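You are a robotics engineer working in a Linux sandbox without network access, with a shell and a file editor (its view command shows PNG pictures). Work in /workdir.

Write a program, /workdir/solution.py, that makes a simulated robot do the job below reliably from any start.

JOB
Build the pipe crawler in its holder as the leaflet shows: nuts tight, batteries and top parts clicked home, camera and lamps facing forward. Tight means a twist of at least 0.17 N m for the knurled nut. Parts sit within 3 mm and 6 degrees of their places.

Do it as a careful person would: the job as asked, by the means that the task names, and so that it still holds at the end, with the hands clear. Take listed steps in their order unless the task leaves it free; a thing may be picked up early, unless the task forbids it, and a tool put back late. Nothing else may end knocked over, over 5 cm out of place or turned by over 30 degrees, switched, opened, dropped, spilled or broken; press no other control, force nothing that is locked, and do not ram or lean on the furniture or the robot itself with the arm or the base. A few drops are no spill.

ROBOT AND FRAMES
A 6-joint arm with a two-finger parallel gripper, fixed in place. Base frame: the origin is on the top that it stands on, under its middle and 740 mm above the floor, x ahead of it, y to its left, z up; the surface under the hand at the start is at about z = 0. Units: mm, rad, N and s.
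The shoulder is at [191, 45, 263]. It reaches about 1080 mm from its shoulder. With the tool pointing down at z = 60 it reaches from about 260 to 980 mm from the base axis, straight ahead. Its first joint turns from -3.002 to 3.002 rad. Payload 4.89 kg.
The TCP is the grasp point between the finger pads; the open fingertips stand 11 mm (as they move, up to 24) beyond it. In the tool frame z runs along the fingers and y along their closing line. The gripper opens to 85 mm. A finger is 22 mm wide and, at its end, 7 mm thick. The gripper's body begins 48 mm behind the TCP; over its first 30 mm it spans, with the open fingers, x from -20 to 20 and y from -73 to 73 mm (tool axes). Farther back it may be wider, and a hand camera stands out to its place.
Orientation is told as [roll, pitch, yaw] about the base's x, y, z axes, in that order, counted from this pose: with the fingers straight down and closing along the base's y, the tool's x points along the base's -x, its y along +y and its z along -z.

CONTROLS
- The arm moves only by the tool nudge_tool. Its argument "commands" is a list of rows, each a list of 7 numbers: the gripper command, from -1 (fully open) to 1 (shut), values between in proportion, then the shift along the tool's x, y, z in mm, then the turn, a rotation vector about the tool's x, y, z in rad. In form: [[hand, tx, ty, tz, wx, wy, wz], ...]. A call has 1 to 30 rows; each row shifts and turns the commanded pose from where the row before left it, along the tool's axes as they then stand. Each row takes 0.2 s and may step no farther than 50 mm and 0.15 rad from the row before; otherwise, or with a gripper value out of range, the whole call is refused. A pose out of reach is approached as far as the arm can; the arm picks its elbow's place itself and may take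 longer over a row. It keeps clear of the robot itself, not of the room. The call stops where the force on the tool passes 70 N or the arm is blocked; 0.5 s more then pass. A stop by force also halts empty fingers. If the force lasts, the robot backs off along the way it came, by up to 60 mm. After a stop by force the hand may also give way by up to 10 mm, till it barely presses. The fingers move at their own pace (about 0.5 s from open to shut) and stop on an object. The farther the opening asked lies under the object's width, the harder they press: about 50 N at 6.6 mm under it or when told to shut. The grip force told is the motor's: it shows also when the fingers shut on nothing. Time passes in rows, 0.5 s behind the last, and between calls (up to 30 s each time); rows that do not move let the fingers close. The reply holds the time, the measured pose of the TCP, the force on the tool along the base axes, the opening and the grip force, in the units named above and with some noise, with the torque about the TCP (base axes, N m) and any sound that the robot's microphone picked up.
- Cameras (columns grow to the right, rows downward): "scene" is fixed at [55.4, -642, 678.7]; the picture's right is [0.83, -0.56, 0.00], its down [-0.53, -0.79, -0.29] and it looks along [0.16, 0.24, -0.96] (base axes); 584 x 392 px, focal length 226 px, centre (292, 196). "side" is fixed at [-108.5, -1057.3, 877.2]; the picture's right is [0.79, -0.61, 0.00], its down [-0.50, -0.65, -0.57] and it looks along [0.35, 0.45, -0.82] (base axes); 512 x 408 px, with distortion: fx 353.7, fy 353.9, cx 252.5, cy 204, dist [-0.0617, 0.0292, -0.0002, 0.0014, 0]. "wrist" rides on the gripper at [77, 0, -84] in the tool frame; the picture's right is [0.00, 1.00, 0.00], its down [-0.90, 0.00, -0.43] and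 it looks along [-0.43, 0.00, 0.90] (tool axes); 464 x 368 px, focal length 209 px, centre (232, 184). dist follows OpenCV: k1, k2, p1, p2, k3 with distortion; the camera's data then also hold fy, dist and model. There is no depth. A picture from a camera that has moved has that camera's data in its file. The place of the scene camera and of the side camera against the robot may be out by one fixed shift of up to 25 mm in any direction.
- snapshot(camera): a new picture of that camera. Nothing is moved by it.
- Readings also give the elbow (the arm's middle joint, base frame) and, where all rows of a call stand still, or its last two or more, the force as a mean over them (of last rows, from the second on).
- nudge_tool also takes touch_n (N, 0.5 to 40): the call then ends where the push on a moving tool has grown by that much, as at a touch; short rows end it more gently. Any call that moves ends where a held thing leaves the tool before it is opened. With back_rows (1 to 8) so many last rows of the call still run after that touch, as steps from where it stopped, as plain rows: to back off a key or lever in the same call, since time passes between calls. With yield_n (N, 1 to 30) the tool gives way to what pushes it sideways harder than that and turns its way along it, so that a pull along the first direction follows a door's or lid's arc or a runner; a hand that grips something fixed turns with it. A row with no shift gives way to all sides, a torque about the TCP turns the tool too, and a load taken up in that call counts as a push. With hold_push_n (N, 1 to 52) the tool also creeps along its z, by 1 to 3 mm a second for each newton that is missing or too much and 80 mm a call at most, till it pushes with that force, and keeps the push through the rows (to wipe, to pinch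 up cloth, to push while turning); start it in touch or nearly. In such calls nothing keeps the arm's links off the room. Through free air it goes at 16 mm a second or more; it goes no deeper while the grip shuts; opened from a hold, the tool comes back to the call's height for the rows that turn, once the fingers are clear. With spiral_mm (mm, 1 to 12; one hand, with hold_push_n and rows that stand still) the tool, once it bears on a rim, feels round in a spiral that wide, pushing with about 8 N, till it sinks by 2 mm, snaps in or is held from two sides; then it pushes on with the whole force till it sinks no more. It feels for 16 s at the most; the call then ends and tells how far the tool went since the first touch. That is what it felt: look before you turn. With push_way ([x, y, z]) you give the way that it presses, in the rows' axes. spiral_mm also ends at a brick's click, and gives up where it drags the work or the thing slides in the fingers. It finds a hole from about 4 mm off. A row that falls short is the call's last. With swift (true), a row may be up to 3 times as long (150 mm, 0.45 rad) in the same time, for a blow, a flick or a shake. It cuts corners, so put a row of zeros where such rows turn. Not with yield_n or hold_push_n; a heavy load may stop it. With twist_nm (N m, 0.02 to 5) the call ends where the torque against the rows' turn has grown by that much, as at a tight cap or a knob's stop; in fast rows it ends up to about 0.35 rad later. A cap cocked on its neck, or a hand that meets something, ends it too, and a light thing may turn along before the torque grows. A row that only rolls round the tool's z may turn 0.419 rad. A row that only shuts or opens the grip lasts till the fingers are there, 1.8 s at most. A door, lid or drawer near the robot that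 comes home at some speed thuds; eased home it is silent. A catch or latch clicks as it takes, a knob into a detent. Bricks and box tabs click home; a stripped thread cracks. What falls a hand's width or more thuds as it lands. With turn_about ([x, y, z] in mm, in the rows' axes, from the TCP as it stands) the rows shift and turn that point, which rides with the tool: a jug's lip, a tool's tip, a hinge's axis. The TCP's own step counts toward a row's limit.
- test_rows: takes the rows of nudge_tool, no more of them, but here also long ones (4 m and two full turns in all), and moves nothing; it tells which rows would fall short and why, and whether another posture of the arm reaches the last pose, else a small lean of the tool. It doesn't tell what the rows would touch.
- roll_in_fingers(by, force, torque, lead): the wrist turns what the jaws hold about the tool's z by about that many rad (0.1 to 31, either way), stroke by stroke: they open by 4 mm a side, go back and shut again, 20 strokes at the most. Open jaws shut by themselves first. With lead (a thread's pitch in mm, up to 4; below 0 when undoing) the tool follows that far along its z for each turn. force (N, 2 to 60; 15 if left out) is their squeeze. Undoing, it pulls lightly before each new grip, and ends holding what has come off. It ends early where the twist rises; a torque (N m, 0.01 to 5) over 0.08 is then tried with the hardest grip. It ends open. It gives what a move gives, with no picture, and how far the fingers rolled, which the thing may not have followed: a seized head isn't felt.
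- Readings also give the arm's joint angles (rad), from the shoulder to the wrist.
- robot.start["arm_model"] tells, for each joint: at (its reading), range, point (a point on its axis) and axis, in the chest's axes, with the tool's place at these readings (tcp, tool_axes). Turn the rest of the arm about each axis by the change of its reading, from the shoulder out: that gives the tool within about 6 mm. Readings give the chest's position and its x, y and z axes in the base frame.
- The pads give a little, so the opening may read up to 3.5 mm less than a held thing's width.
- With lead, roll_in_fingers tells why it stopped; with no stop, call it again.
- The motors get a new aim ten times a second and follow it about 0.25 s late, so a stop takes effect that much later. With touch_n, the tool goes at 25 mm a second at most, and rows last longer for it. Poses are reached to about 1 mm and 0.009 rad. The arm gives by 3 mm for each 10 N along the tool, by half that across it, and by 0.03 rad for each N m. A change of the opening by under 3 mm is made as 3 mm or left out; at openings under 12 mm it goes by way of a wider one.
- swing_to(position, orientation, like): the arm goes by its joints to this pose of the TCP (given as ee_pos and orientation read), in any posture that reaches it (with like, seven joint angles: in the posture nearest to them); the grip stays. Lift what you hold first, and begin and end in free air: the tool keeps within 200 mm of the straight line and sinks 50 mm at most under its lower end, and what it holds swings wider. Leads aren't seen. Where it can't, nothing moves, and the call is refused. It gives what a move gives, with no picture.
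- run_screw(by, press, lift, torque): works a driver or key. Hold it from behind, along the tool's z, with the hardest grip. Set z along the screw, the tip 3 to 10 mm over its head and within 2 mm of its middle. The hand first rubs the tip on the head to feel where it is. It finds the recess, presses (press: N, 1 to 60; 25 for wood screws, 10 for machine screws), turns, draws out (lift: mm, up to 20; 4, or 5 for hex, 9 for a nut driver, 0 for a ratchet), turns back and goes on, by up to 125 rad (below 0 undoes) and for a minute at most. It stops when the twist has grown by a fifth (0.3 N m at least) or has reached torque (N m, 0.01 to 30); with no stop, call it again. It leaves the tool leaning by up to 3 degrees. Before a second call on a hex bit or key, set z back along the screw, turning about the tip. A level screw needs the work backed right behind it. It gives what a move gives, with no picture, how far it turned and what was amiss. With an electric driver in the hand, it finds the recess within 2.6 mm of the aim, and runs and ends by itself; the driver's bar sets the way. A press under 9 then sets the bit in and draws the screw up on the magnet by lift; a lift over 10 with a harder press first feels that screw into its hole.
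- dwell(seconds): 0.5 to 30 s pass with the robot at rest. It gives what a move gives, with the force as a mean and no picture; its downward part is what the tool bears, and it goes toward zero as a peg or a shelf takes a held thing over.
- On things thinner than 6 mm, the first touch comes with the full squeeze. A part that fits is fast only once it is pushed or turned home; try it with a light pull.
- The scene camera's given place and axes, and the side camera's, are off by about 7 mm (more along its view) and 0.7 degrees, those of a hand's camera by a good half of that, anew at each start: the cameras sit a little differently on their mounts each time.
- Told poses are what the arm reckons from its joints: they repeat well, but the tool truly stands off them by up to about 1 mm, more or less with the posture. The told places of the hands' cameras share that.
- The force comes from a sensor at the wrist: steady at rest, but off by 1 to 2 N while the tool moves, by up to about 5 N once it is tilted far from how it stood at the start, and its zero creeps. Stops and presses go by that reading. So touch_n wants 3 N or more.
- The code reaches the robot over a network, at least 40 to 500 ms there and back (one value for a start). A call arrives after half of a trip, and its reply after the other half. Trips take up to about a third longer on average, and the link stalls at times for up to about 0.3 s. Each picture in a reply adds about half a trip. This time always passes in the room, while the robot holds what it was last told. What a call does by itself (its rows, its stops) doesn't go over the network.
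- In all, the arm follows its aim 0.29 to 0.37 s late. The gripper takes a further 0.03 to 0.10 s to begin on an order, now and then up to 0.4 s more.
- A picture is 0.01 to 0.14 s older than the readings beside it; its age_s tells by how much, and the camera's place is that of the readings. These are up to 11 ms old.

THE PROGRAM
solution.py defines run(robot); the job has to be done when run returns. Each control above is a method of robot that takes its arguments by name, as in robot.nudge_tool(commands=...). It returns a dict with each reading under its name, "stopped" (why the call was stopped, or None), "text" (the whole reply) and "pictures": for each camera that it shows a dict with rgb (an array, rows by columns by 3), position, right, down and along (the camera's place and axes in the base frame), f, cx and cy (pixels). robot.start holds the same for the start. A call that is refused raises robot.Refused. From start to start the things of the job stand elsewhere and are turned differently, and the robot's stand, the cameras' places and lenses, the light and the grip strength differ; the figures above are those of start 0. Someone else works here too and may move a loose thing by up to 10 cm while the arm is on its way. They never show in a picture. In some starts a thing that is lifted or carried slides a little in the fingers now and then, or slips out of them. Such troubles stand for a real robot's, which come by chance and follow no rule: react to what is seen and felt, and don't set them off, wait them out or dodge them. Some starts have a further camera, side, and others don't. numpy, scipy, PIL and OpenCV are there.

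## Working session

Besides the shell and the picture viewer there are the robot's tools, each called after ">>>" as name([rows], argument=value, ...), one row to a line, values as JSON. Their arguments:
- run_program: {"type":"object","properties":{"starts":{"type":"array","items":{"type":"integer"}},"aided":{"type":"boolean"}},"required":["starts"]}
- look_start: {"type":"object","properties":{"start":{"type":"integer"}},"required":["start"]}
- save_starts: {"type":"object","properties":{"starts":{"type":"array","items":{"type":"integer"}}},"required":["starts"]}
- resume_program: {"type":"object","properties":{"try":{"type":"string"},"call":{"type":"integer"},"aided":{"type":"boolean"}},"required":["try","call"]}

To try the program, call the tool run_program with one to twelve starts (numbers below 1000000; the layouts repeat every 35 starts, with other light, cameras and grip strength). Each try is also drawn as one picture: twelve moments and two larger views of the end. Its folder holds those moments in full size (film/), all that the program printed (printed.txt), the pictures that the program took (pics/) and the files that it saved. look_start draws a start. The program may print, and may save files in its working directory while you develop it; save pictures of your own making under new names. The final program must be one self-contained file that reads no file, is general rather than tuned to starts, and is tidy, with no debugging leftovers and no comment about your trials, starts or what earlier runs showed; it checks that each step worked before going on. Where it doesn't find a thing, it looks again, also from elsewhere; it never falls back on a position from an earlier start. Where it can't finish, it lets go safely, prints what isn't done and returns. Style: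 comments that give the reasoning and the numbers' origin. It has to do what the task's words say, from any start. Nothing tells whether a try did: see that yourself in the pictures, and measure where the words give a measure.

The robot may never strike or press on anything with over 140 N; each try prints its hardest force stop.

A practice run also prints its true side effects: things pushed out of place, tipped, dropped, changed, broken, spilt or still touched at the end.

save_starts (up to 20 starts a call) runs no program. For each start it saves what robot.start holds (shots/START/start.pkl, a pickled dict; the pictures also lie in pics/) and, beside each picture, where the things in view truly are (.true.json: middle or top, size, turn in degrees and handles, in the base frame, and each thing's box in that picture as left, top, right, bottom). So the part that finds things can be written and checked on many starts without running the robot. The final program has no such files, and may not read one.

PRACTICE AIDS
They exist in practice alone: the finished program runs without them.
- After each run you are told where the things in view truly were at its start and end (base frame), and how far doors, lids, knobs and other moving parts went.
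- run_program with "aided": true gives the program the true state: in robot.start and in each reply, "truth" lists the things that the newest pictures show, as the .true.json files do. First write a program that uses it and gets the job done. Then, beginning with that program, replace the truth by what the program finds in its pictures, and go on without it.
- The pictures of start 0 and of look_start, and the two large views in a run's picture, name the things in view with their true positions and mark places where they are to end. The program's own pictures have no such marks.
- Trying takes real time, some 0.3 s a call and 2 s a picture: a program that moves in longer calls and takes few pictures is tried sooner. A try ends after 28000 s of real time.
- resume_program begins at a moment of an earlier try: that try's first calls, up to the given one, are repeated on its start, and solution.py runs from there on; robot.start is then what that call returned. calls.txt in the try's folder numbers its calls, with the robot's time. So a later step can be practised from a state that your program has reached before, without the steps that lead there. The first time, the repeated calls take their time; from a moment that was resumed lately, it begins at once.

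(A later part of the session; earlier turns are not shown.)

```bash
cd /workdir; cat dev/src/00_head.py dev/src/10_shapes.py dev/src/15_parts.py
```

```text
"""Builds the pipe crawler in its holder, in the order of the leaflet.

Every thing is known by a small solid model. Fitting that model to the hand camera's pictures
gives its pose; the same models serve as obstacles for planning. A part that lies on its side,
or out of comfortable reach, is first stood on a free spot. It is then taken from straight above,
measured once more in the fingers, felt into its place and checked there.

Units are mm, rad and N. A pose is a 4 x 4 matrix, in the base frame unless said otherwise.
"""
import collections
import functools
import itertools

import cv2
import numpy as np
from scipy.spatial import ConvexHull
from scipy.spatial.distance import cdist
from scipy.spatial.transform import Rotation

DEG = np.pi / 180
X, Y, Z = np.eye(3)


class Setback(Exception):
    """A step did not work; looking again and planning anew may still get it done."""


# ---------------------------------------------------------------------------------------- poses

def shift(x=0.0, y=0.0, z=0.0):
    pose = np.eye(4)
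    pose[:3, 3] = x, y, z
    return pose


def turn(vector):
    pose = np.eye(4)
    pose[:3, :3] = cv2.Rodrigues(np.asarray(vector, float))[0]
    return pose


def frame(y_axis, z_axis, origin):
    """The pose with this z axis, and a y axis as near to the given one as can be."""
    z_axis = unit(z_axis)
    y_axis = unit(y_axis - z_axis * (y_axis @ z_axis))
    pose = shift(*origin)
    pose[:3, :3] = np.c_[np.cross(y_axis, z_axis), y_axis, z_axis]
    return pose


def inverse(pose):
    return np.linalg.inv(pose)


def apply(pose, points):
    return points @ pose[:3, :3].T + pose[:3, 3]


def unit(vectors):
    return vectors / (np.linalg.norm(vectors, axis=-1, keepdims=True) + 1e-12)


def turn_vector(pose):
    return Rotation.from_matrix(pose[:3, :3]).as_rotvec()


def angle_between(a, b):
    return np.arccos(np.clip(((a[:3, :3] * b[:3, :3]).sum() - 1) / 2, -1, 1))


def distance(a, b):
    return np.linalg.norm(a[:3, 3] - b[:3, 3])


def blend(a, b, share):
    """The pose that lies this share of the straight way from a to b."""
    pose = a @ turn(share * turn_vector(inverse(a) @ b))
    pose[:3, 3] += share * (b[:3, 3] - a[:3, 3])
    return pose


def wrap(angle):
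    return (angle + np.pi) % (2 * np.pi) - np.pi


def ramp(value, zero, one):
    return np.clip((value - zero) / (one - zero), 0, 1)


# --------------------------------------------------------------------------------------- shapes

BLACK, METAL, YELLOW, ORANGE, RED, GREEN, BLUE = range(7)


def box(x, y, z, rounding=0.0):
    """Corner points of a box. A span is (from, to), or one number for that much to each side."""
    spans = np.array([(-s, s) if np.isscalar(s) else s for s in (x, y, z)], float)
    signs = np.array(list(itertools.product((-1, 1), repeat=3)))
    half = (spans[:, 1] - spans[:, 0])[None] / 2
    if rounding:
        arcs = [v for v in itertools.product(range(3), repeat=3) if sum(v) == 2]
        half = half - rounding + rounding * unit(np.array(arcs, float))
    return spans.mean(1) + (signs[:, None] * half).reshape(-1, 3)


def rod(axis, span, radius, at=(0, 0), end_radius=None, sides=16):
    """Corner points of a cylinder or cone along the x, y or z axis (0, 1 or 2)."""
    angles = np.arange(sides) * 2 * np.pi / sides
    circle = np.c_[np.cos(angles), np.sin(angles)]
    return np.vstack([np.insert(circle * r + at, axis, level, axis=1)
                      for level, r in zip(span, (radius, end_radius or radius))])


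class Shape:
    """A union of convex solids, each given as (colour, corner points).

    Marks (holes, pockets, print) are solids that stand 0.2 mm proud of the face that bears them:
    so they show their outline and colour like any other solid. They are no obstacles.
    """

    def __init__(self, solids, marks=()):
        self.solids, self.marks = list(solids), list(marks)
        self.colours = np.array([colour for colour, _ in [*solids, *marks]])
        planes, edges = [], []
        for _, points in [*solids, *marks]:
            hull = ConvexHull(points)
            planes.append(np.unique(hull.equations.round(4), axis=0))
            normals = hull.equations[:, :3]
            for face, corner in np.ndindex(hull.neighbors.shape):
                other = hull.neighbors[face, corner]
                if face < other and normals[face] @ normals[other] < 0.9999:
                    ends = points[np.delete(hull.simplices[face], corner)]
                    edges.append([*ends, normals[face], normals[other]])
        self.planes = np.vstack(planes).astype(np.float32)
        self.first_plane = np.cumsum([0] + [len(p) for p in planes[:-1]])
        self.edges = np.array(edges)
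        self.points = np.vstack([points for _, points in solids])
        self.low, self.high = self.points.min(0), self.points.max(0)
        self.middle = (self.low + self.high) / 2
        self.radius = np.linalg.norm(self.points - self.middle, axis=1).max()

    def joined(self, other, pose):
        """This shape with another one fixed to it in this pose."""
        return Shape(*[own + [(colour, apply(pose, points)) for colour, points in added]
                       for own, added in ((self.solids, other.solids), (self.marks, other.marks))])

    def hit(self, eye, rays):
        """For each ray from the eye: how many ray lengths to the first solid, and its colour."""
        room = -(self.planes[:, :3] @ eye + self.planes[:, 3]).astype(np.float32)[:, None]
        rate = self.planes[:, :3] @ rays.T.astype(np.float32) + np.float32(1e-9)
        crossing = room / rate
        enter = np.maximum.reduceat(np.where(rate < 0, crossing, 0), self.first_plane)
        leave = np.minimum.reduceat(np.where(rate > 0, crossing, np.inf), self.first_plane)
        enter[enter >= leave] = np.inf
        depth = enter.min(0)
        return depth, np.where(np.isfinite(depth), self.colours[enter.argmin(0)], -1)

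    def outline(self, eye, spacing):
        """Points on the contours and creases that the eye sees, and the edges' directions there."""
        start, end, left, right = self.edges.transpose(1, 0, 2)
        seen_left, seen_right = ((eye - start) * left).sum(1) > 0, ((eye - start) * right).sum(1) > 0
        crease = (left * right).sum(1) < 0.55
        shown = (seen_left ^ seen_right) | (seen_left & crease)
        start, way = start[shown], (end - start)[shown]
        lengths = np.linalg.norm(way, axis=1)
        ends = np.cumsum(lengths)
        along = np.arange(spacing / 2, lengths.sum(), spacing)
        edge = np.searchsorted(ends, along)
        points = start[edge] + way[edge] * (1 - (ends[edge] - along) / lengths[edge])[:, None]
        free = self.hit(eye, points - eye)[0] > 1 - 0.15 / np.linalg.norm(points - eye, axis=1)
        return points[free], unit(way[edge][free])

    def clearance(self, points):
        """A lower bound of each point's distance from the shape; below 0 inside it."""
        heights = self.planes[:, :3] @ points.T + self.planes[:, 3:]
        return np.maximum.reduceat(heights, self.first_plane)[:len(self.solids)].min(0)


# The kit's dimensions, by photogrammetry with the hand camera. Each part's frame is as it sits
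# in the crawler: x forward, z up, the origin in the middle of its foot (an axle's: on its axis).
BOTH = (-1, 1)
AXLE_X, STUD_X, BATTERY_X = 79, 60, 37
AXLE_Z, POCKET_FLOOR, HULL_TOP, COVER_TOP, STUD_TOP, MAST_TOP = 38, 27, 44, 72, 82, 112
LAMP_X, LAMP_Y, ANTENNA_X = 94, 16, -93
PEG = 6.5

# The hull's and the holder's origin is on the table.
HULL_SOLIDS = [(METAL, box(110, 29, (22, HULL_TOP))),
               *[(METAL, rod(2, (HULL_TOP, STUD_TOP), 2.9, (s * STUD_X, 0), sides=10)) for s in BOTH]]
HULL_POCKETS = [(METAL, box((x - half, x + half), y, (40, HULL_TOP + 0.2))) for x, half, y in [
    (0, 17.8, 18.8), *[(s * BATTERY_X, 12.8, 18.8) for s in BOTH],
    *[(s * AXLE_X, half, y) for s in BOTH
      for half, y in ((11.8, 18.8), (4.8, (-28.8, -18.8)), (4.8, (18.8, 28.8)))]]]
HOLDER_SOLIDS = [(BLACK, box(50, 60, (0, 3))), (BLACK, box(115, 17, (0, 30)))]
HULL = Shape(HULL_SOLIDS, HULL_POCKETS)
HULL_IN_HOLDER = Shape(HULL_SOLIDS + HOLDER_SOLIDS, HULL_POCKETS)
AXLE = Shape([*[(BLACK, rod(1, (32 * s, 48 * s), 33, sides=24)) for s in BOTH],
              (METAL, rod(1, (-33, 33), 4, sides=10)), (YELLOW, rod(1, (-5.9, 5.9), 8.8))],
             [(YELLOW, rod(1, (31.6 * s, 48.4 * s), 18.8)) for s in BOTH])
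MOTOR = Shape([(BLACK, box(16.8, 17.9, (0, 24))), (METAL, rod(0, (-17, 17), 12, (0, 25)))])
BATTERY = Shape([(BLUE, box(12, 17.9, (0.3, 36.9)))],
                [(METAL, box(12.2, 11.5, (27.5, 33))), (METAL, box(12.2, 9.5, (18.5, 24)))])
COVER = Shape([(YELLOW, box(109.8, 29, (0, 27.8))), (BLACK, box(6.8, 6.8, (27.8, 34))),
               *[(BLACK, box(3.8, 3.8, (27.8, 34)) + (x, y, 0))
                 for x, y in ((ANTENNA_X, 0), (LAMP_X, LAMP_Y), (LAMP_X, -LAMP_Y))]],
              [(BLACK, rod(2, (20, 28), 3.8, (s * STUD_X, 0), sides=12)) for s in BOTH])
NUT = Shape([(RED, rod(2, (5.2, 15.2), 12.7, sides=24)), (METAL, rod(2, (0, 5.2), 7, sides=10))],
            [(BLACK, rod(2, (-0.2, 15.4), 3.2, sides=12))])
MAST = Shape([(METAL, box(13.8, 13.8, (0, 13.8))), (METAL, box(8.6, 8.6, (13.8, 39.8))),
              (BLACK, box(4.8, 4.8, (39.8, 47.3)))], [(BLACK, box(7.4, 7.4, (-0.2, 5)))])
HEAD = Shape([(GREEN, box(14, 14, (0, 9.1))), (GREEN, box((-20, 16), 16, (9.1, 40), 3.3)),
              (BLACK, rod(0, (16, 24.8), 11.9, (0, 25)))], [(BLACK, box(5.5, 5.5, (-0.2, 5)))])
LAMP = Shape([(BLACK, box(10, 10, (0, 9))), (BLACK, box(10, 10, (7, 27.7), 1.5)),
              (METAL, rod(0, (10, 14), 7.4, (0, 18.5)))], [(BLACK, box(4.5, 4.5, (-0.2, 5)))])
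ANTENNA = Shape([(ORANGE, box(10.9, 10.9, (0, 9))), (ORANGE, rod(2, (9, 14), 10.7)),
                 (ORANGE, rod(2, (14, 18), 10.7, end_radius=6)),
                 (ORANGE, rod(2, (17, 55.5), 5.9, end_radius=4.9, sides=12))],
                [(BLACK, box(4.5, 4.5, (-0.2, 5)))])
# What is only kept clear of. The leaflet leans back by 27 degrees; its origin is on its lower edge.
LEAFLET = Shape([(METAL, apply(turn(-27 * DEG * X), box(203, (0, 2), (0, 297))))])
WALL = Shape([(METAL, box(2000, (190, 900), (0, 2000)))])
BIN = Shape([(RED, box(80, 120, (0, 125)))])
STAND = Shape([(BLACK, box((-130, 152), (-212, 145), (0, 100))),
               (BLACK, rod(2, (100, 330), 78, (60, 0))), (BLACK, rod(2, (100, 1200), 36, (-90, -160)))])


# ---------------------------------------------------------------------------------------- parts

class Thing:
    def __init__(self, shape, pose=None):
        self.shape, self.pose = shape, pose

    @property
    def middle(self):
        return apply(self.pose, self.shape.middle)

    def clearance(self, points):
        return self.shape.clearance(apply(inverse(self.pose), points))

    def hit(self, eye, rays):
        return self.shape.hit(apply(inverse(self.pose), eye), rays @ self.pose[:3, :3])


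class Kind:
    """A kind of part.

    folds: in how many turns about its z axis it looks and works the same.
    ups:   its directions that can point up when it rests on the table, the usual one first.
    grips: (closing line, middle, width) for each pair of faces by which it can be moved about.
    hold:  (closing line, fingertips' place, width) for fitting it from above.
    entry: how far above its seat it starts to engage.
    joint: what keeps it there: "weight", "click" or "thread".
    """

    def __init__(self, name, shape, folds, ups, grips, hold, entry, joint):
        self.name, self.shape, self.entry, self.joint = name, shape, entry, joint
        self.twins = [turn(2 * np.pi * k / folds * Z) for k in range(folds)]
        self.ups = [unit(np.array(up, float)) for up in ups]
        self.grips, self.hold = grips, hold

    def resting(self, up):
        """Its pose on the table with this direction up and its middle over the origin."""
        pose = inverse(frame(X if abs(up[1]) > 0.7 else Y, up, np.zeros(3)))
        x, y, _ = apply(pose, self.shape.middle)
        return shift(-x, -y, -(self.shape.points @ up).min()) @ pose


class Part(Thing):
    """A loose part; its pose is None while its whereabouts are unknown."""

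    def __init__(self, kind, pose=None):
        super().__init__(kind.shape, pose)
        self.kind = kind


AXLES = Kind("wheel axle", AXLE, 2, [Z, Y],
             [(Y, (0, 40, 19), 16), (Y, (0, -40, 19), 16), (X, (0, 0, 0), 17.6), (Z, (0, 40, 0), 66)],
             (Y, (0, 40, 9), 16), 16, "weight")
MOTORS = Kind("gear motor", MOTOR, 2, [Z, X, Y],
              [(X, (0, 0, 22), 34), (Y, (0, 0, 15), 35.8)], (X, (0, 0, 19), 34), 17, "weight")
BATTERIES = Kind("battery pack", BATTERY, 2, [X, Z, Y, -Z],
                 [(Y, (0, 0, 22), 35.8), (X, (0, 0, 22), 24), (Z, (0, 0, 18.6), 36.6)],
                 (Y, (0, 0, 20), 35.8), 17, "click")
COVERS = Kind("cover", COVER, 1, [Z, -Z, Y, -Y],
              [*[(Y, (x, 0, 17), 58) for x in (0, -40, 40, -75, 75)], (X, (0, 0, 31), 13.6)],
              (Y, (0, 0, 8), 58), 38, "weight")
NUTS = Kind("knurled nut", NUT, 12, [Z, -Z, X],
            [(turn(k * 30 * DEG * Z)[:3, 1], (0, 0, 10), 25.4) for k in range(6)],
            (Y, (0, 0, 4), 25.4), STUD_TOP - COVER_TOP, "thread")
MASTS = Kind("camera mast", MAST, 4, [(-1, 0, -0.197), Z],
             [(Y, (0, 0, 27), 17.2), (X, (0, 0, 27), 17.2), (Z, (0, 0, 23.6), 47.3)],
             (Y, (0, 0, 15), 17.2), PEG, "click")
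HEADS = Kind("camera head", HEAD, 1, [Y, -Y, Z, -Z, X],
             [(X, (2.4, 0, 25), 44.8), (Y, (-2, 0, 25), 32), (Z, (0, 0, 20), 40)],
             (Y, (0, 0, 13), 32), 7.5, "click")
LAMPS = Kind("head lamp", LAMP, 1, [Y, -Y, Z, -Z, X, -X],
             [(X, (2, 0, 18.5), 24), (Y, (0, 0, 16), 20), (Z, (0, 0, 13.8), 27.7)],
             (X, (2, 0, 13), 24), PEG, "click")
ANTENNAS = Kind("antenna", ANTENNA, 4, [(-1, 0, -0.135), Z],
                [(Y, (0, 0, 30), 11.2), (X, (0, 0, 30), 11.2), (Y, (0, 0, 7), 21.8), (Z, (0, 0, 27.7), 55.5)],
                (Y, (0, 0, 3), 21.8), PEG, "click")

# The leaflet's steps, each with the part's seat in the hull's frame.
STEPS = [*[(AXLES, shift(s * AXLE_X, 0, AXLE_Z)) for s in BOTH],
         (MOTORS, shift(0, 0, POCKET_FLOOR)),
         *[(BATTERIES, shift(s * BATTERY_X, 0, POCKET_FLOOR)) for s in BOTH],
         (COVERS, shift(0, 0, HULL_TOP)),
         *[(NUTS, shift(s * STUD_X, 0, COVER_TOP)) for s in BOTH],
         (MASTS, shift(0, 0, COVER_TOP)),
         (HEADS, shift(0, 0, MAST_TOP)),
         (ANTENNAS, shift(ANTENNA_X, 0, COVER_TOP)),
         *[(LAMPS, shift(LAMP_X, s * LAMP_Y, COVER_TOP)) for s in BOTH]]
FINISHED = functools.reduce(lambda shape, step: shape.joined(step[0].shape, step[1]), STEPS, HULL_IN_HOLDER)
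```

```bash
cd /workdir; cat dev/src/30_arm.py dev/src/35_fit.py dev/src/55_hand.py
```

```text
# -------------------------------------------------------------------------------------- the arm

def fingertip(gap):
    """How far the fingertips stand beyond the TCP: they swing on 57.5 mm links, from 11 to 24."""
    return np.sqrt(57.5 ** 2 - (gap / 2 - 5.5) ** 2) - 33


def finger_solids(gap):
    """Pad, finger back, knuckle and the two links of each finger, as 8 corners in the tool frame."""
    y, z = gap / 2, fingertip(gap)

    def bar(half_x, y_from, z_from, y_to, z_to):
        return np.array([(x, span[side], level) for x in (-half_x, half_x) for side in (0, 1)
                         for span, level in ((y_from, z_from), (y_to, z_to))])

    finger = [box(11, (y, y + 7), (z - 38, z)),
              bar(8, (y + 7, y + 15), z - 38, (y + 7, y + 12), z - 10),
              box(14, (y + 1, y + 16), (z - 52, z - 37)),
              bar(20, (6, 21), -78, (y + 1, y + 15), z - 39),
              bar(14, (30, 73), -78 + (85 - gap) / 4, (y + 10, y + 33), z - 45)]
    return [solid * (1, side, 1) for solid in finger for side in BOTH]


def lattice(corners, spacing):
    """Points all over the faces of a solid whose 8 corners come in the order of box()."""
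    corners = corners.reshape(2, 2, 2, 3)
    counts = [int(np.linalg.norm(np.diff(corners, axis=k), axis=-1).max() / spacing) + 2
              for k in range(3)]
    weights = [np.linspace((1, 0), (0, 1), count) for count in counts]
    outer = np.ones(counts, bool)
    outer[1:-1, 1:-1, 1:-1] = False
    return np.einsum("ai,bj,ck,ijkn->abcn", *weights, corners)[outer]


def as_balls(points, radius=0.0):
    return np.c_[points, np.full(len(points), radius)]


def move_balls(pose, balls):
    return np.c_[apply(pose, balls[:, :3]), balls[:, 3]]


@functools.lru_cache(maxsize=None)
def finger_balls(gap):
    return as_balls(np.vstack([lattice(solid, 9) for solid in finger_solids(gap)]))


# The gripper's body and the camera on its arm, in the tool frame, with some 5 mm to spare.
BODY_BALLS = np.vstack([as_balls(lattice(box(16, 30, (-75, -52)), 12), 4),
                        as_balls(lattice(box(8, 60, (-88, -78)), 12), 12),
                        as_balls(np.linspace((0, 0, -100), (0, 0, -260), 9), 46),
                        as_balls(lattice(box((66, 98), 14, (-112, -84)), 12), 12),
                        as_balls(np.linspace((80, 0, -115), (40, 0, -145), 4), 20)])


class Arm:
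    """Closed-form kinematics, in the posture of the start: elbow up, wrist behind the tool."""

    def __init__(self, start):
        model = start["arm_model"]
        first, shoulder, _, elbow, wrist, bend, flange = np.array(model["point"])
        across, along_link = np.array(model["axis"])[[1, 5]]
        self.origin = first + start["chest position"]
        self.upper = np.linalg.norm(np.cross(elbow - shoulder, across))
        self.fore = np.linalg.norm(np.cross(wrist - elbow, across))
        self.offset = (flange - first) @ across
        self.link = (bend - flange) @ along_link
        self.tool = (model["tcp"] - bend) @ model["axis"][6]

    def polar(self, point):
        x, y = point[:2] - self.origin[:2]
        return np.hypot(x, y), np.arctan2(y, x)

    def solve(self, pose):
        """The six joint angles for a tool pose, or None."""
        crossing = pose[:3, 3] - self.tool * pose[:3, 2]
        radius, bearing = self.polar(crossing)
        if radius < self.offset + 60:
            return None
        pan = bearing - np.arcsin(self.offset / radius)
        cos, sin = np.cos(pan), np.sin(pan)
        axes = np.array([[cos, sin, 0], [-sin, cos, 0], [0, 0, 1]]) @ pose[:3, :3]
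        lean = np.arctan2(axes[0, 2], -axes[2, 2])
        link = np.array([np.cos(lean), 0, np.sin(lean)])
        out = np.sqrt(radius ** 2 - self.offset ** 2) - self.link * link[0]
        up = crossing[2] - self.origin[2] - self.link * link[2]
        bent = (out ** 2 + up ** 2 - self.upper ** 2 - self.fore ** 2) / (2 * self.upper * self.fore)
        elbow, bend = np.arccos(np.clip([bent, axes[1, 2]], -1, 1))
        lift = np.arctan2(out, up) - np.arctan2(self.fore * np.sin(elbow), self.upper + self.fore * bent)
        roll = np.arctan2(link @ axes[:, 1], -link @ axes[:, 0])
        joints = np.array([pan, lift, elbow, lift + elbow + lean, bend, roll])
        # The joints' ranges, cut where the arm is stretched, folded onto itself or singular.
        low, high = (-2.9, -0.35, 0.07, -0.3, 0.3, -3.0), (2.9, 1.9, 2.72, 3.9, 2.75, 3.0)
        return joints if np.all(joints > low) and np.all(joints < high) else None

    def links(self, joints):
        """The elbow, the forearm's end, and the two wrist joints, turned back to the first joint's zero."""
        _, lift, elbow, wrist = joints[:4]
        lean = wrist - lift - elbow
        knee = self.upper * np.array([np.sin(lift), 0, np.cos(lift)])
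        end = knee + self.fore * np.array([np.sin(lift + elbow), 0, np.cos(lift + elbow)])
        beside = end + self.offset * Y
        return knee, end, beside, beside + self.link * np.array([np.cos(lean), 0, np.sin(lean)])

    def pose(self, joints):
        pan, lift, elbow, wrist, bend, roll = joints
        return (shift(*self.origin) @ turn(pan * Z) @ shift(*self.links(joints)[3])
                @ turn((lift + elbow - wrist) * Y) @ turn((np.pi / 2 - bend) * X)
                @ turn(np.pi * Y) @ turn(roll * Z) @ shift(z=self.tool))

    def balls(self, joints):
        """The upper arm and the forearm, and the wrist, as two sets of balls (x, y, z, radius)."""
        knee, end, beside, crossing = self.links(joints)
        side, turned = self.offset * Y, shift(*self.origin) @ turn(joints[0] * Z)
        shares = np.linspace(0, 1, 10)[:, None]
        rods = [move_balls(turned, as_balls(a + shares * (b - a), radius)) for a, b, radius in (
            (side, knee + side, 62), (knee, end, 48), (end - 20 * Y, beside, 48),
            (1.2 * beside - 0.2 * crossing, crossing, 48))]
        return np.vstack(rods[:2]), np.vstack(rods[2:])


# ------------------------------------------------------------------- fitting shapes to pictures

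# How far a pose may be out before a fit: shifts along and turns about x, y and z.
ON_TABLE = np.array([30, 30, 0.3, 0.01, 0.01, 0.5])
IN_FINGERS = np.array([3, 0.5, 3, 0.005, 0.1, 0.005])       # tool axes: only along the pads
MOUNTING = np.array([4, 4, 4, 0.008, 0.008, 0.008])         # as given for the hand camera


@functools.lru_cache(maxsize=None)
def gripper_shape(gap):
    """What the hand camera sees of the gripper, widened by 1.5 mm to take in its blurred rim."""
    solids = [*finger_solids(gap), box(24, 36, (-90, -50))]
    return Shape([(BLACK, (solid[:, None] + box(1.5, 1.5, 1.5)).reshape(-1, 3)) for solid in solids])


def screw(pose, motion, axes):
    """The pose, shifted along and turned about the axes of a frame."""
    return axes @ shift(*motion[:3]) @ turn(motion[3:]) @ inverse(axes) @ pose


def camera_pose(picture):
    pose = shift(*picture["position"])
    pose[:3, :3] = np.c_[picture["right"], picture["down"], picture["along"]]
    return pose


class View:
    """A picture with its camera's pose, and the parts of the robot that may be in it."""

    def __init__(self, picture, error=np.eye(4), robot=()):
        self.told = camera_pose(picture)
        self.pose = self.told @ error
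        self.robot = list(robot)
        self.rgb = picture["rgb"].astype(np.float32)
        self.size = np.array(self.rgb.shape[1::-1])
        # The given centre counts from the first pixel's corner, not from its middle.
        self.focal, self.centre = picture["f"], np.array([picture["cx"], picture["cy"]]) - 0.5

    @property
    def eye(self):
        return self.pose[:3, 3]

    def project(self, points):
        local = (points - self.eye) @ self.pose[:3, :3]
        return local[..., :2] / np.maximum(local[..., 2:], 1) * self.focal + self.centre

    def rays(self, pixels):
        """Through each pixel, one step of depth long."""
        return np.c_[(pixels - self.centre) / self.focal, np.ones(len(pixels))] @ self.pose[:3, :3].T

    def depth(self, points):
        return (points - self.eye) @ self.pose[:3, 2]

    def frames(self, pixels):
        return np.all((pixels > 2) & (pixels < self.size - 3), axis=-1)

    def nearest(self, pixels, things):
        """The depth at which each pixel meets the robot or one of the things."""
        rays, depth = self.rays(pixels), np.full(len(pixels), np.inf)
        for thing in [*self.robot, *things]:
            near = np.linalg.norm(np.cross(unit(rays), thing.middle - self.eye), axis=1) < thing.shape.radius
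            if near.any():
                depth[near] = np.minimum(depth[near], thing.hit(self.eye, rays[near])[0])
        return depth

    def sees(self, points, things=()):
        pixels = self.project(points)
        return self.frames(pixels) & (self.depth(points) > 20) & (self.depth(points) < self.nearest(pixels, things))

    @staticmethod
    def sample(image, pixels):
        """The image's values at an array of (column, row) pairs, with two leading axes."""
        return cv2.remap(image, pixels.astype(np.float32), None, cv2.INTER_LINEAR, borderMode=cv2.BORDER_REPLICATE)

    def edges(self, thing, reach, others):
        """Pairs points of the thing's outline with the picture's edges up to reach pixels away.

        Gives the points, the change of their pixel across the edge for each mm that they move,
        how many pixels they miss the edge by, and how sure that edge is (0 to 1).
        """
        mm_per_pixel = np.linalg.norm(thing.middle - self.eye) / self.focal
        points, ways = thing.shape.outline(apply(inverse(thing.pose), self.eye),
                                           max(2 * mm_per_pixel, thing.shape.radius / 30))
        points, ways = apply(thing.pose, points), ways @ thing.pose[:3, :3].T
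        seen = self.sees(points, others)
        if not seen.any():
            return np.zeros((0, 3)), np.zeros((0, 3)), np.zeros(0), np.zeros(0)
        points, pixels = points[seen], self.project(points[seen])
        along = unit(self.project(points + 0.1 * ways[seen]) - pixels)
        across = along[:, ::-1] * (1, -1)
        steps = np.arange(-reach - 1, reach + 1.01, 0.25)
        line = pixels[:, None] + steps[:, None] * across[:, None]
        profile = sum(self.sample(self.rgb, line + k * along[:, None]) for k in (-1, 0, 1)) / 3
        contrast = np.linalg.norm(profile[:, 6:] - profile[:, :-6], axis=2)
        before, here, after = contrast[:, :-2], contrast[:, 1:-1], contrast[:, 2:]
        # A strong edge wins, but only up to a point: a nearer one of fair contrast goes first.
        merit = np.sqrt(here) * (here >= after) * (here > before) * np.exp(-(steps[4:-4] / reach) ** 2)
        best = np.arange(len(points)), merit.argmax(1)
        misses = steps[4:-4][best[1]] + (before - after)[best] / 8 / np.minimum(
            (before - 2 * here + after)[best], -1e-3)
        slopes = np.c_[across * self.focal, -(across * (pixels - self.centre)).sum(1)] @ self.pose[:3, :3].T
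        sureness = ramp(here[best], 6, 20) * (merit[best] > 0)
        return points, slopes / self.depth(points)[:, None], np.clip(misses, -reach, reach), sureness


def fit(thing, views, slack=ON_TABLE, axes=np.eye(4), others=(), reaches=(4, 2.5, 1.5, 1.5), mounting=None):
    """Moves the thing till its outline lies on the pictures' edges; gives the share that does.

    With a mounting slack, the camera's place on the hand is corrected along with it.
    """
    axes = frame(axes[:3, 1], axes[:3, 2], thing.middle)
    prior = np.r_[slack, np.full(6, 1e-6) if mounting is None else mounting] ** -2.0
    moved, share = np.zeros(12), 0.0
    for reach in reaches:
        rows = []
        for view in views:
            points, slopes, misses, sureness = view.edges(thing, reach, others)
            rates = [np.c_[slopes @ at[:3, :3], np.cross(points - at[:3, 3], slopes) @ at[:3, :3]]
                     for at in (axes, view.pose)]
            # Neighbouring points err alike, by about half a pixel: a view counts as 40 points at most.
            rows.append(np.c_[rates[0], -rates[1], misses, sureness, 4 * sureness * 40 / max(len(points), 40)])
        rows = np.vstack(rows)
        if len(rows) < 8:
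            return 0.0
        rates, (misses, sureness, weights), step = rows[:, :12], rows[:, 12:].T, np.zeros(12)
        for width in (reach, reach / 2, reach / 3):
            weighted = rates.T * weights / (1 + ((misses - rates @ step) / width) ** 2) ** 2
            step = np.linalg.solve(weighted @ rates + np.diag(prior), weighted @ misses - prior * moved)
        moved += step
        thing.pose, axes = screw(thing.pose, step[:6], axes), shift(*axes[:3, :3] @ step[:3]) @ axes
        if mounting is not None:
            for view in views:
                view.pose = screw(view.pose, step[6:], view.pose)
        share = np.mean(sureness * np.exp(-(misses - rates @ step) ** 2))
    return share


# --------------------------------------------------------------------------------------- moving

def paced(poses, step=46.0):
    """One pose for each row, along the line through these poses, with a gentle start and end."""
    marks = np.cumsum([0] + [max(distance(a, b) / step, angle_between(a, b) / 0.14, 1e-9)
                             for a, b in zip(poses, poses[1:])])
    for count in itertools.count(1):
        sizes = np.minimum(1, 0.4 * np.minimum(np.arange(count) + 1, count - np.arange(count)))
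        if sizes.sum() >= marks[-1]:
            break
    places = np.interp(np.cumsum(sizes) / sizes.sum() * marks[-1], marks, np.arange(len(poses)))
    legs = np.minimum(places.astype(int), len(poses) - 2)
    return [blend(poses[leg], poses[leg + 1], place - leg) for leg, place in zip(legs, places)]


class Hand:
    """Moves the tool along poses, and keeps the newest readings."""

    def __init__(self, robot):
        self.robot = robot
        self.opening, self.aim = 85.0, None
        self.read(robot.start)

    def read(self, reply):
        self.reply, self.gap = reply, reply["finger_gap"]
        self.joints = np.delete(reply["joint angles"], 2)       # the third of the seven is idle
        self.pose = shift(*reply["ee_pos"])
        self.pose[:3, :3] = Rotation.from_euler("xyz", reply["orientation"]).as_matrix() * (-1, 1, -1)
        # Rows count from the robot's aim, which it does not tell. What was last asked for and what
        # it reads are each within half a millimetre of that; their mean is nearer still.
        near = self.aim is not None and distance(self.aim, self.pose) < 1.5 and (
            angle_between(self.aim, self.pose) < 0.012)
        self.aim = blend(self.aim, self.pose, 0.5) if near else self.pose

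    def rows(self, poses, **options):
        """Runs one row for each pose; tells whether nothing stopped it."""
        for first in range(0, len(poses), 30):
            steps = [inverse(a) @ b for a, b in itertools.pairwise([self.aim, *poses[first:first + 30]])]
            if np.linalg.norm(steps[0][:3, 3]) > 49.9 or angle_between(steps[0], np.eye(4)) > 0.149:
                return False
            self.aim = poses[first + len(steps) - 1]
            self.read(self.robot.nudge_tool(
                commands=[[1 - self.opening / 42.5, *step[:3, 3].tolist(), *turn_vector(step).tolist()]
                          for step in steps], **options))
            if self.reply["stopped"]:
                return False
        return True

    def go(self, *poses, step=46.0):
        """Through free air. The still row at the end lets the arm catch up before a picture."""
        if not self.rows(paced([self.aim, *poses], step) + [poses[-1]]) or distance(self.pose, poses[-1]) > 8:
            raise Setback(f"the arm did not get there ({self.reply['stopped']})")

    def feel(self, *poses, force, step=5.0):
        """Slowly, ready to stop at a touch; tells whether it did."""
        return not self.rows(paced([self.aim, *poses], step), touch_n=force)

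    def grip(self, opening):
        self.opening = float(np.clip(opening, 0, 85))
        self.rows([self.aim])

    def press(self, force, seconds=1.0, **options):
        """Pushes along the tool with this force; tells whether something clicked."""
        self.rows([self.aim] * round(seconds / 0.2), hold_push_n=force, **options)
        return self.heard("click")

    def heard(self, sound):
        return sound in self.reply["text"].lower()
```

```bash
cd /workdir; cat dev/src/50_plan.py
```

```text
# ------------------------------------------------------------------------------------- planning

Grasp = collections.namedtuple("Grasp", "tool width opening")      # the tool in the part's frame
Move = collections.namedtuple("Move", "source grasp target seats")
NO_LOAD = np.zeros((0, 4))
STAND_OFF = 85      # from here the camera has the part in full view, and the hand is above the others
TIP_ROOM = 2.5      # between fingertip and table: twice what the arm's reckoning may be out
OVERHANG = 230      # how far hand and wrist may stray from the work, into a room that is unknown


def corridor(pose):
    """The way in to a tool pose, from the stand-off; the last 15 mm go straight down."""
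    return [shift(*STAND_OFF * unit(Z - pose[:3, 2])) @ pose, shift(z=15) @ pose, pose]


def load_balls(shape, grasp):
    return move_balls(inverse(grasp.tool), as_balls(lattice(box(*zip(shape.low, shape.high)), 14)))


def turns_needed(up):
    """How many quarter turns stand a part upright."""
    return int(round(1 - up[2]))


def strain(joints):
    """0 in a comfortable posture; more near the stand's pole, stretched, folded or twisted."""
    pan, _, elbow, _, bend, roll = joints
    return (3 * ramp(-pan, 1.5, 2) + 2 * ramp(elbow, 0.5, 0) + 3 * ramp(elbow, 2.35, 2.75)
            + ramp(abs(bend - np.pi / 2), 0.6, 1.3) + ramp(abs(roll), 1.5, 3) / 2)


def beyond(corners, points):
    """How far each point lies outside the polygon round these corners, seen from above."""
    sides = ConvexHull(np.array(corners)[:, :2], qhull_options="QJ").equations
    return (points[:, :2] @ sides[:, :2].T + sides[:, 2]).max(1)


def clearance(balls, things):
    """The least distance between the balls and the things, up to 40 mm."""
    least = 40.0
    for thing in things:
        away = np.linalg.norm(balls[:, :3] - thing.middle, axis=1) - balls[:, 3]
        near = balls[away < thing.shape.radius + least]
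        if len(near):
            least = min(least, (thing.clearance(near[:, :3]) - near[:, 3]).min())
    return least


class Planner:
    """Finds grasps, free spots and routes among the things on the table."""

    def __init__(self, arm, tool):
        self.arm = arm
        self.fixed = [Thing(STAND, np.eye(4))]
        self.crawler = Thing(HULL_IN_HOLDER)
        self.loose = []
        self.on_table = []          # points where the table is known to be
        self.visited = [arm.origin, tool[:3, 3], tool[:3, 3] + 20 * X, tool[:3, 3] + 20 * Y]
        self.barred = []            # tool poses that did not work out
        self.daring = False         # whether tight and skewed grasps count too

    def things(self, without=None):
        return [thing for thing in [*self.fixed, self.crawler, *self.loose]
                if thing is not without and thing.pose is not None]

    def room(self, joints, gap, load=NO_LOAD, without=None):
        """How near the robot and its load come to a thing, its bulk to the table or to itself."""
        pose = self.arm.pose(joints)
        long_links, wrist = self.arm.balls(joints)
        body = move_balls(pose, BODY_BALLS)
        front = np.vstack([body, wrist])
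        bulk = np.vstack([front, long_links[6:]])
        balls = np.vstack([bulk, move_balls(pose, np.vstack([finger_balls(round(gap)), load]))])
        return min(clearance(balls, self.things(without)), (bulk[:, 2] - bulk[:, 3]).min(),
                   (cdist(body[:, :3], long_links[:, :3]) - body[:, 3:] - long_links[:, 3]).min(),
                   OVERHANG - (beyond(self.on_table + self.visited, front) + front[:, 3]).max())

    def effort(self, pose):
        """The greatest strain on the way in to a tool pose; infinite where it can't be done."""
        joints = [self.arm.solve(step) for step in corridor(pose)[::2]]
        if any(q is None for q in joints) or any(
                distance(pose, other) < 15 and angle_between(pose, other) < 0.2 for other in self.barred):
            return np.inf
        return max(strain(q) for q in joints)

    def passable(self, part, pose, grasp, margin, load_margin):
        """Whether the hand gets to the part in this pose, and away with it, with room to spare."""
        top, low, end = corridor(pose @ grasp.tool)
        load = load_balls(part.shape, grasp)
        hand = np.vstack([finger_balls(round(grasp.opening)), BODY_BALLS])
        for tool in (end, low, blend(low, top, 0.33), blend(low, top, 0.67), top):
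            joints = self.arm.solve(tool)
            if (joints is None or self.room(joints, 85 if tool is top else grasp.opening, without=part) < margin
                    or clearance(move_balls(tool, hand), [Thing(part.shape, pose)]) < 0.8
                    or clearance(move_balls(tool, load), self.things(part)) < load_margin):
                return False
        return True

    def opened(self, part, pose, grasp):
        """The grasp with the widest opening that gets through, or None."""
        for spare, margin in [(22, 6), (12, 6)] + [(8, 2)] * self.daring:
            wide = grasp._replace(opening=min(grasp.width + spare, 85))
            # The load is taken as a box, which may well reach into a close neighbour.
            if self.passable(part, pose, wide, margin, load_margin=-10):
                return wide
        return None

    def seating(self, part, pose, seat):
        """The move that takes an upright part from above and straight to its seat, or None."""
        if pose[2, 2] < 0.97:
            return None
        closing, tips, width = part.kind.hold
        options = []
        for side in BOTH:
            grasp = Grasp(frame(side * closing, -Z, tips + fingertip(width) * Z), width, width + 7)
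            sources, targets = [sorted((self.effort(at @ twin @ grasp.tool), k) for k, twin
                                       in enumerate(part.kind.twins)) for at in (pose, seat)]
            options += [(first + second, grasp, pose @ part.kind.twins[i], seat @ part.kind.twins[j])
                        for first, i in sources for second, j in targets[:2] if first + second < np.inf]
        for _, grasp, source, target in sorted(options, key=lambda option: option[0]):
            if self.room(self.arm.solve(target @ grasp.tool), grasp.opening, without=part) > 0.5:
                wide = self.opened(part, source, grasp)
                if wide:
                    return Move(source, wide, target, True)
        return None

    def grasps(self, part, pose, new_up=None):
        """Grasps to lift the part by and set it down as it lies, or with new_up on top; best first.

        The pads close along a level line and the tool leans about that line, so the part can be
        tipped by the difference between the lean at which it is taken and that at which it is left.
        """
        up, options = pose[2, :3], []
        skews = (0, -0.18, 0.18, -0.35, 0.35) if self.daring and new_up is None else (0,)
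        new_up = up if new_up is None else new_up
        for rank, (closing, middle, width) in enumerate(part.kind.grips):
            if max(abs(closing @ up), abs(closing @ new_up)) > 0.25:
                continue
            corners = np.vstack([*finger_solids(width), *finger_solids(min(width + 22, 85))])
            for side, lean, skew in itertools.product(BOTH, np.arange(-70, 71, 7) * DEG, skews):
                level = apply(turn(skew * up), unit(closing - up * (closing @ up)))
                back = np.cos(lean) * up + np.sin(lean) * np.cross(level, up)
                if back @ new_up < np.cos(71 * DEG):
                    continue
                # The pads reach half their width past the middle, unless the table is in the way.
                tool = frame(side * level, -back, middle) @ shift(z=11 - fingertip(width))
                for way in (up, new_up):
                    lowest = (apply(tool, corners) @ way).min() - (part.shape.points @ way).min()
                    tool = shift(*way * max(0, TIP_ROOM - lowest)) @ tool
                x, _, z = apply(inverse(tool), np.array(middle, float))
                if abs(x) < 10.5 and z < fingertip(width) - 1:
                    cost = self.effort(pose @ tool) + 0.15 * rank + 5 * abs(skew) + 2 - back @ (up + new_up)
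                    options.append((cost, Grasp(tool, width + 20 * abs(skew), 85)))
        for cost, grasp in sorted(options, key=lambda option: option[0]):
            grasp = cost < np.inf and self.opened(part, pose, grasp)
            if grasp:
                yield grasp

    def spots(self, part, pose):
        """A few roomy places on the table, in easy reach and near the way to the crawler."""
        polar = np.array(list(itertools.product(np.arange(400, 781, 25), np.arange(-1.7, 2.6, 0.04))))
        points = self.arm.origin * (1, 1, 0) + 30 * Z + polar[:, :1] * np.c_[
            np.cos(polar[:, 1]), np.sin(polar[:, 1]), np.zeros(len(polar))]
        points = points[beyond(self.on_table, points) < -10]
        others = [*self.things(part), Thing(FINISHED, self.crawler.pose)]
        free = np.min([thing.clearance(points) for thing in others], axis=0) - part.shape.radius / 3
        cost = cdist(points, [pose[:3, 3], self.crawler.middle]).sum(1) - 6 * np.minimum(free, 70 + part.shape.radius)
        chosen = []
        for k in np.argsort(cost):
            if len(chosen) < 8 and free[k] > 30 and all(np.linalg.norm(points[k] - p) > 70 for p in chosen):
                chosen.append(points[k])
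        return [shift(x, y) for x, y, _ in chosen]

    def transfers(self, part, pose, new_up=None):
        """Moves that leave the part on a free spot, as it lies or with new_up on top; best first."""
        rest = part.kind.resting(pose[2, :3] if new_up is None else new_up)
        targets = [(0.3 * rank, spot @ turn(yaw * DEG * Z) @ rest)
                   for rank, spot in enumerate(self.spots(part, pose)) for yaw in range(0, 360, 30)]
        for grasp in itertools.islice(self.grasps(part, pose, new_up), 6):
            costs = [cost + self.effort(target @ grasp.tool) + 0.1 * angle_between(target, pose)
                     for cost, target in targets]
            free = (targets[k][1] for k in np.argsort(costs) if costs[k] < np.inf
                    and self.passable(part, targets[k][1], grasp, margin=10, load_margin=20))
            yield from (Move(pose, grasp, target, False) for target in itertools.islice(free, 6))

    def first_move(self, part, pose, seat, moves):
        """The first of this many moves that bring the part from this pose to its seat, or None."""
        if moves == 1:
            return self.seating(part, pose, seat)
        needed = turns_needed(pose[2, :3])
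        ups = [up for up in part.kind.ups if turns_needed(up) == needed - 1] + [None] * (moves > needed + 1)
        return next((move for up in ups for move in self.transfers(part, pose, up)
                     if self.first_move(part, move.target, seat, moves - 1)), None)

    def next_move(self, part, seat):
        """The part's next move toward its seat: with room to spare if it can be, else more daring."""
        least = turns_needed(part.pose[2, :3]) + 1
        for self.daring, moves in itertools.product((False, True), (least, least + 1)):
            move = self.first_move(part, part.pose, seat, moves)
            if move:
                return move
        return None

    def move_aside(self, part):
        """A move that takes the part to a free spot, or None."""
        for self.daring in (False, True):
            for move in self.transfers(part, part.pose):
                return move
        return None

    def hemmed_in(self, part):
        """Whether the crawler, once it has its wheels, would leave the part no room to be taken."""
        built = Thing(FINISHED, self.crawler.pose)
        near = clearance(as_balls(apply(part.pose, part.shape.points)), [built])
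        if not 8 < near < 40:
            return near <= 8
        self.daring, self.fixed = False, [*self.fixed, built]
        grasp = next(self.grasps(part, part.pose), None)
        self.fixed.pop()
        return grasp is None

    def viewpoint(self, point, away, facing=None):
        """A free tool pose that points at a place from so far away, or None.

        The camera is to be on the side that facing names, if any. It leans only to gain reach.
        """
        outward = unit((point - self.arm.origin) * (1, 1, 0))
        options = []
        for lean, yaw in itertools.product((0, -15, 15, 30, 45), range(0, 360, 30)):
            pose = (shift(*point) @ turn(lean * DEG * np.cross(outward, Z)) @ turn(yaw * DEG * Z)
                    @ frame(np.cross(Z, outward), -Z, away * Z))
            joints = self.arm.solve(pose)
            if joints is not None:
                wish = -outward if facing is None else facing
                options.append((strain(joints) + abs(lean) / 20 - 2 * wish @ pose[:3, 0], pose, joints))
        return next((pose for _, pose, joints in sorted(options, key=lambda option: option[0])
                     if self.room(joints, 85) > 20), None)

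    def route(self, start, goal, gap, load=NO_LOAD, without=None):
        """Tool poses from these joint angles to those: straight, else by way of a raised posture.

        Away from its ends a route keeps 25 mm from everything known, if it can, and so 80 mm above
        the table: that clears any loose part, also one that has been moved unseen.
        """
        hand = np.vstack([finger_balls(round(gap)), load])[:, :3]

        def spare(joints):
            lowest = apply(self.arm.pose(joints), hand)[:, 2].min()
            return min(self.room(joints, gap, load, without), lowest - 55)

        ends = [(self.arm.pose(joints), spare(joints)) for joints in (start, goal)]
        detours = [(0, 600), *itertools.product((0.12, 0.25, 0.45, 0.7, 1), (600, 430, 780))]
        for margin, swing, (share, radius) in itertools.product((25, 10), (0, 1), detours):
            raised = self.arm.solve(frame(Y, -Z, (self.arm.origin[0] + radius, 0, 400)))
            raised[0] = self.arm.polar(self.on_table[0] if self.on_table else self.visited[1])[1]
            vias = [start, *[q + share * (raised - q) * (swing, 1, 1, 1, 1, 0) for q in (start, goal)], goal]
            # A step of the path shifts the hand by 30 mm or so.
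            path = np.vstack([np.linspace(a, b, int(np.abs((b - a) * (30, 25, 18, 12, 12, 5)).max()) + 2)
                              for a, b in zip(vias, vias[1:])])
            if all(spare(q) >= min(margin, *[least - 3 + margin / 125 * distance(self.arm.pose(q), end)
                                             for end, least in ends]) for q in path):
                return [self.arm.pose(q) for q in path]
        raise Setback("no free route")
```

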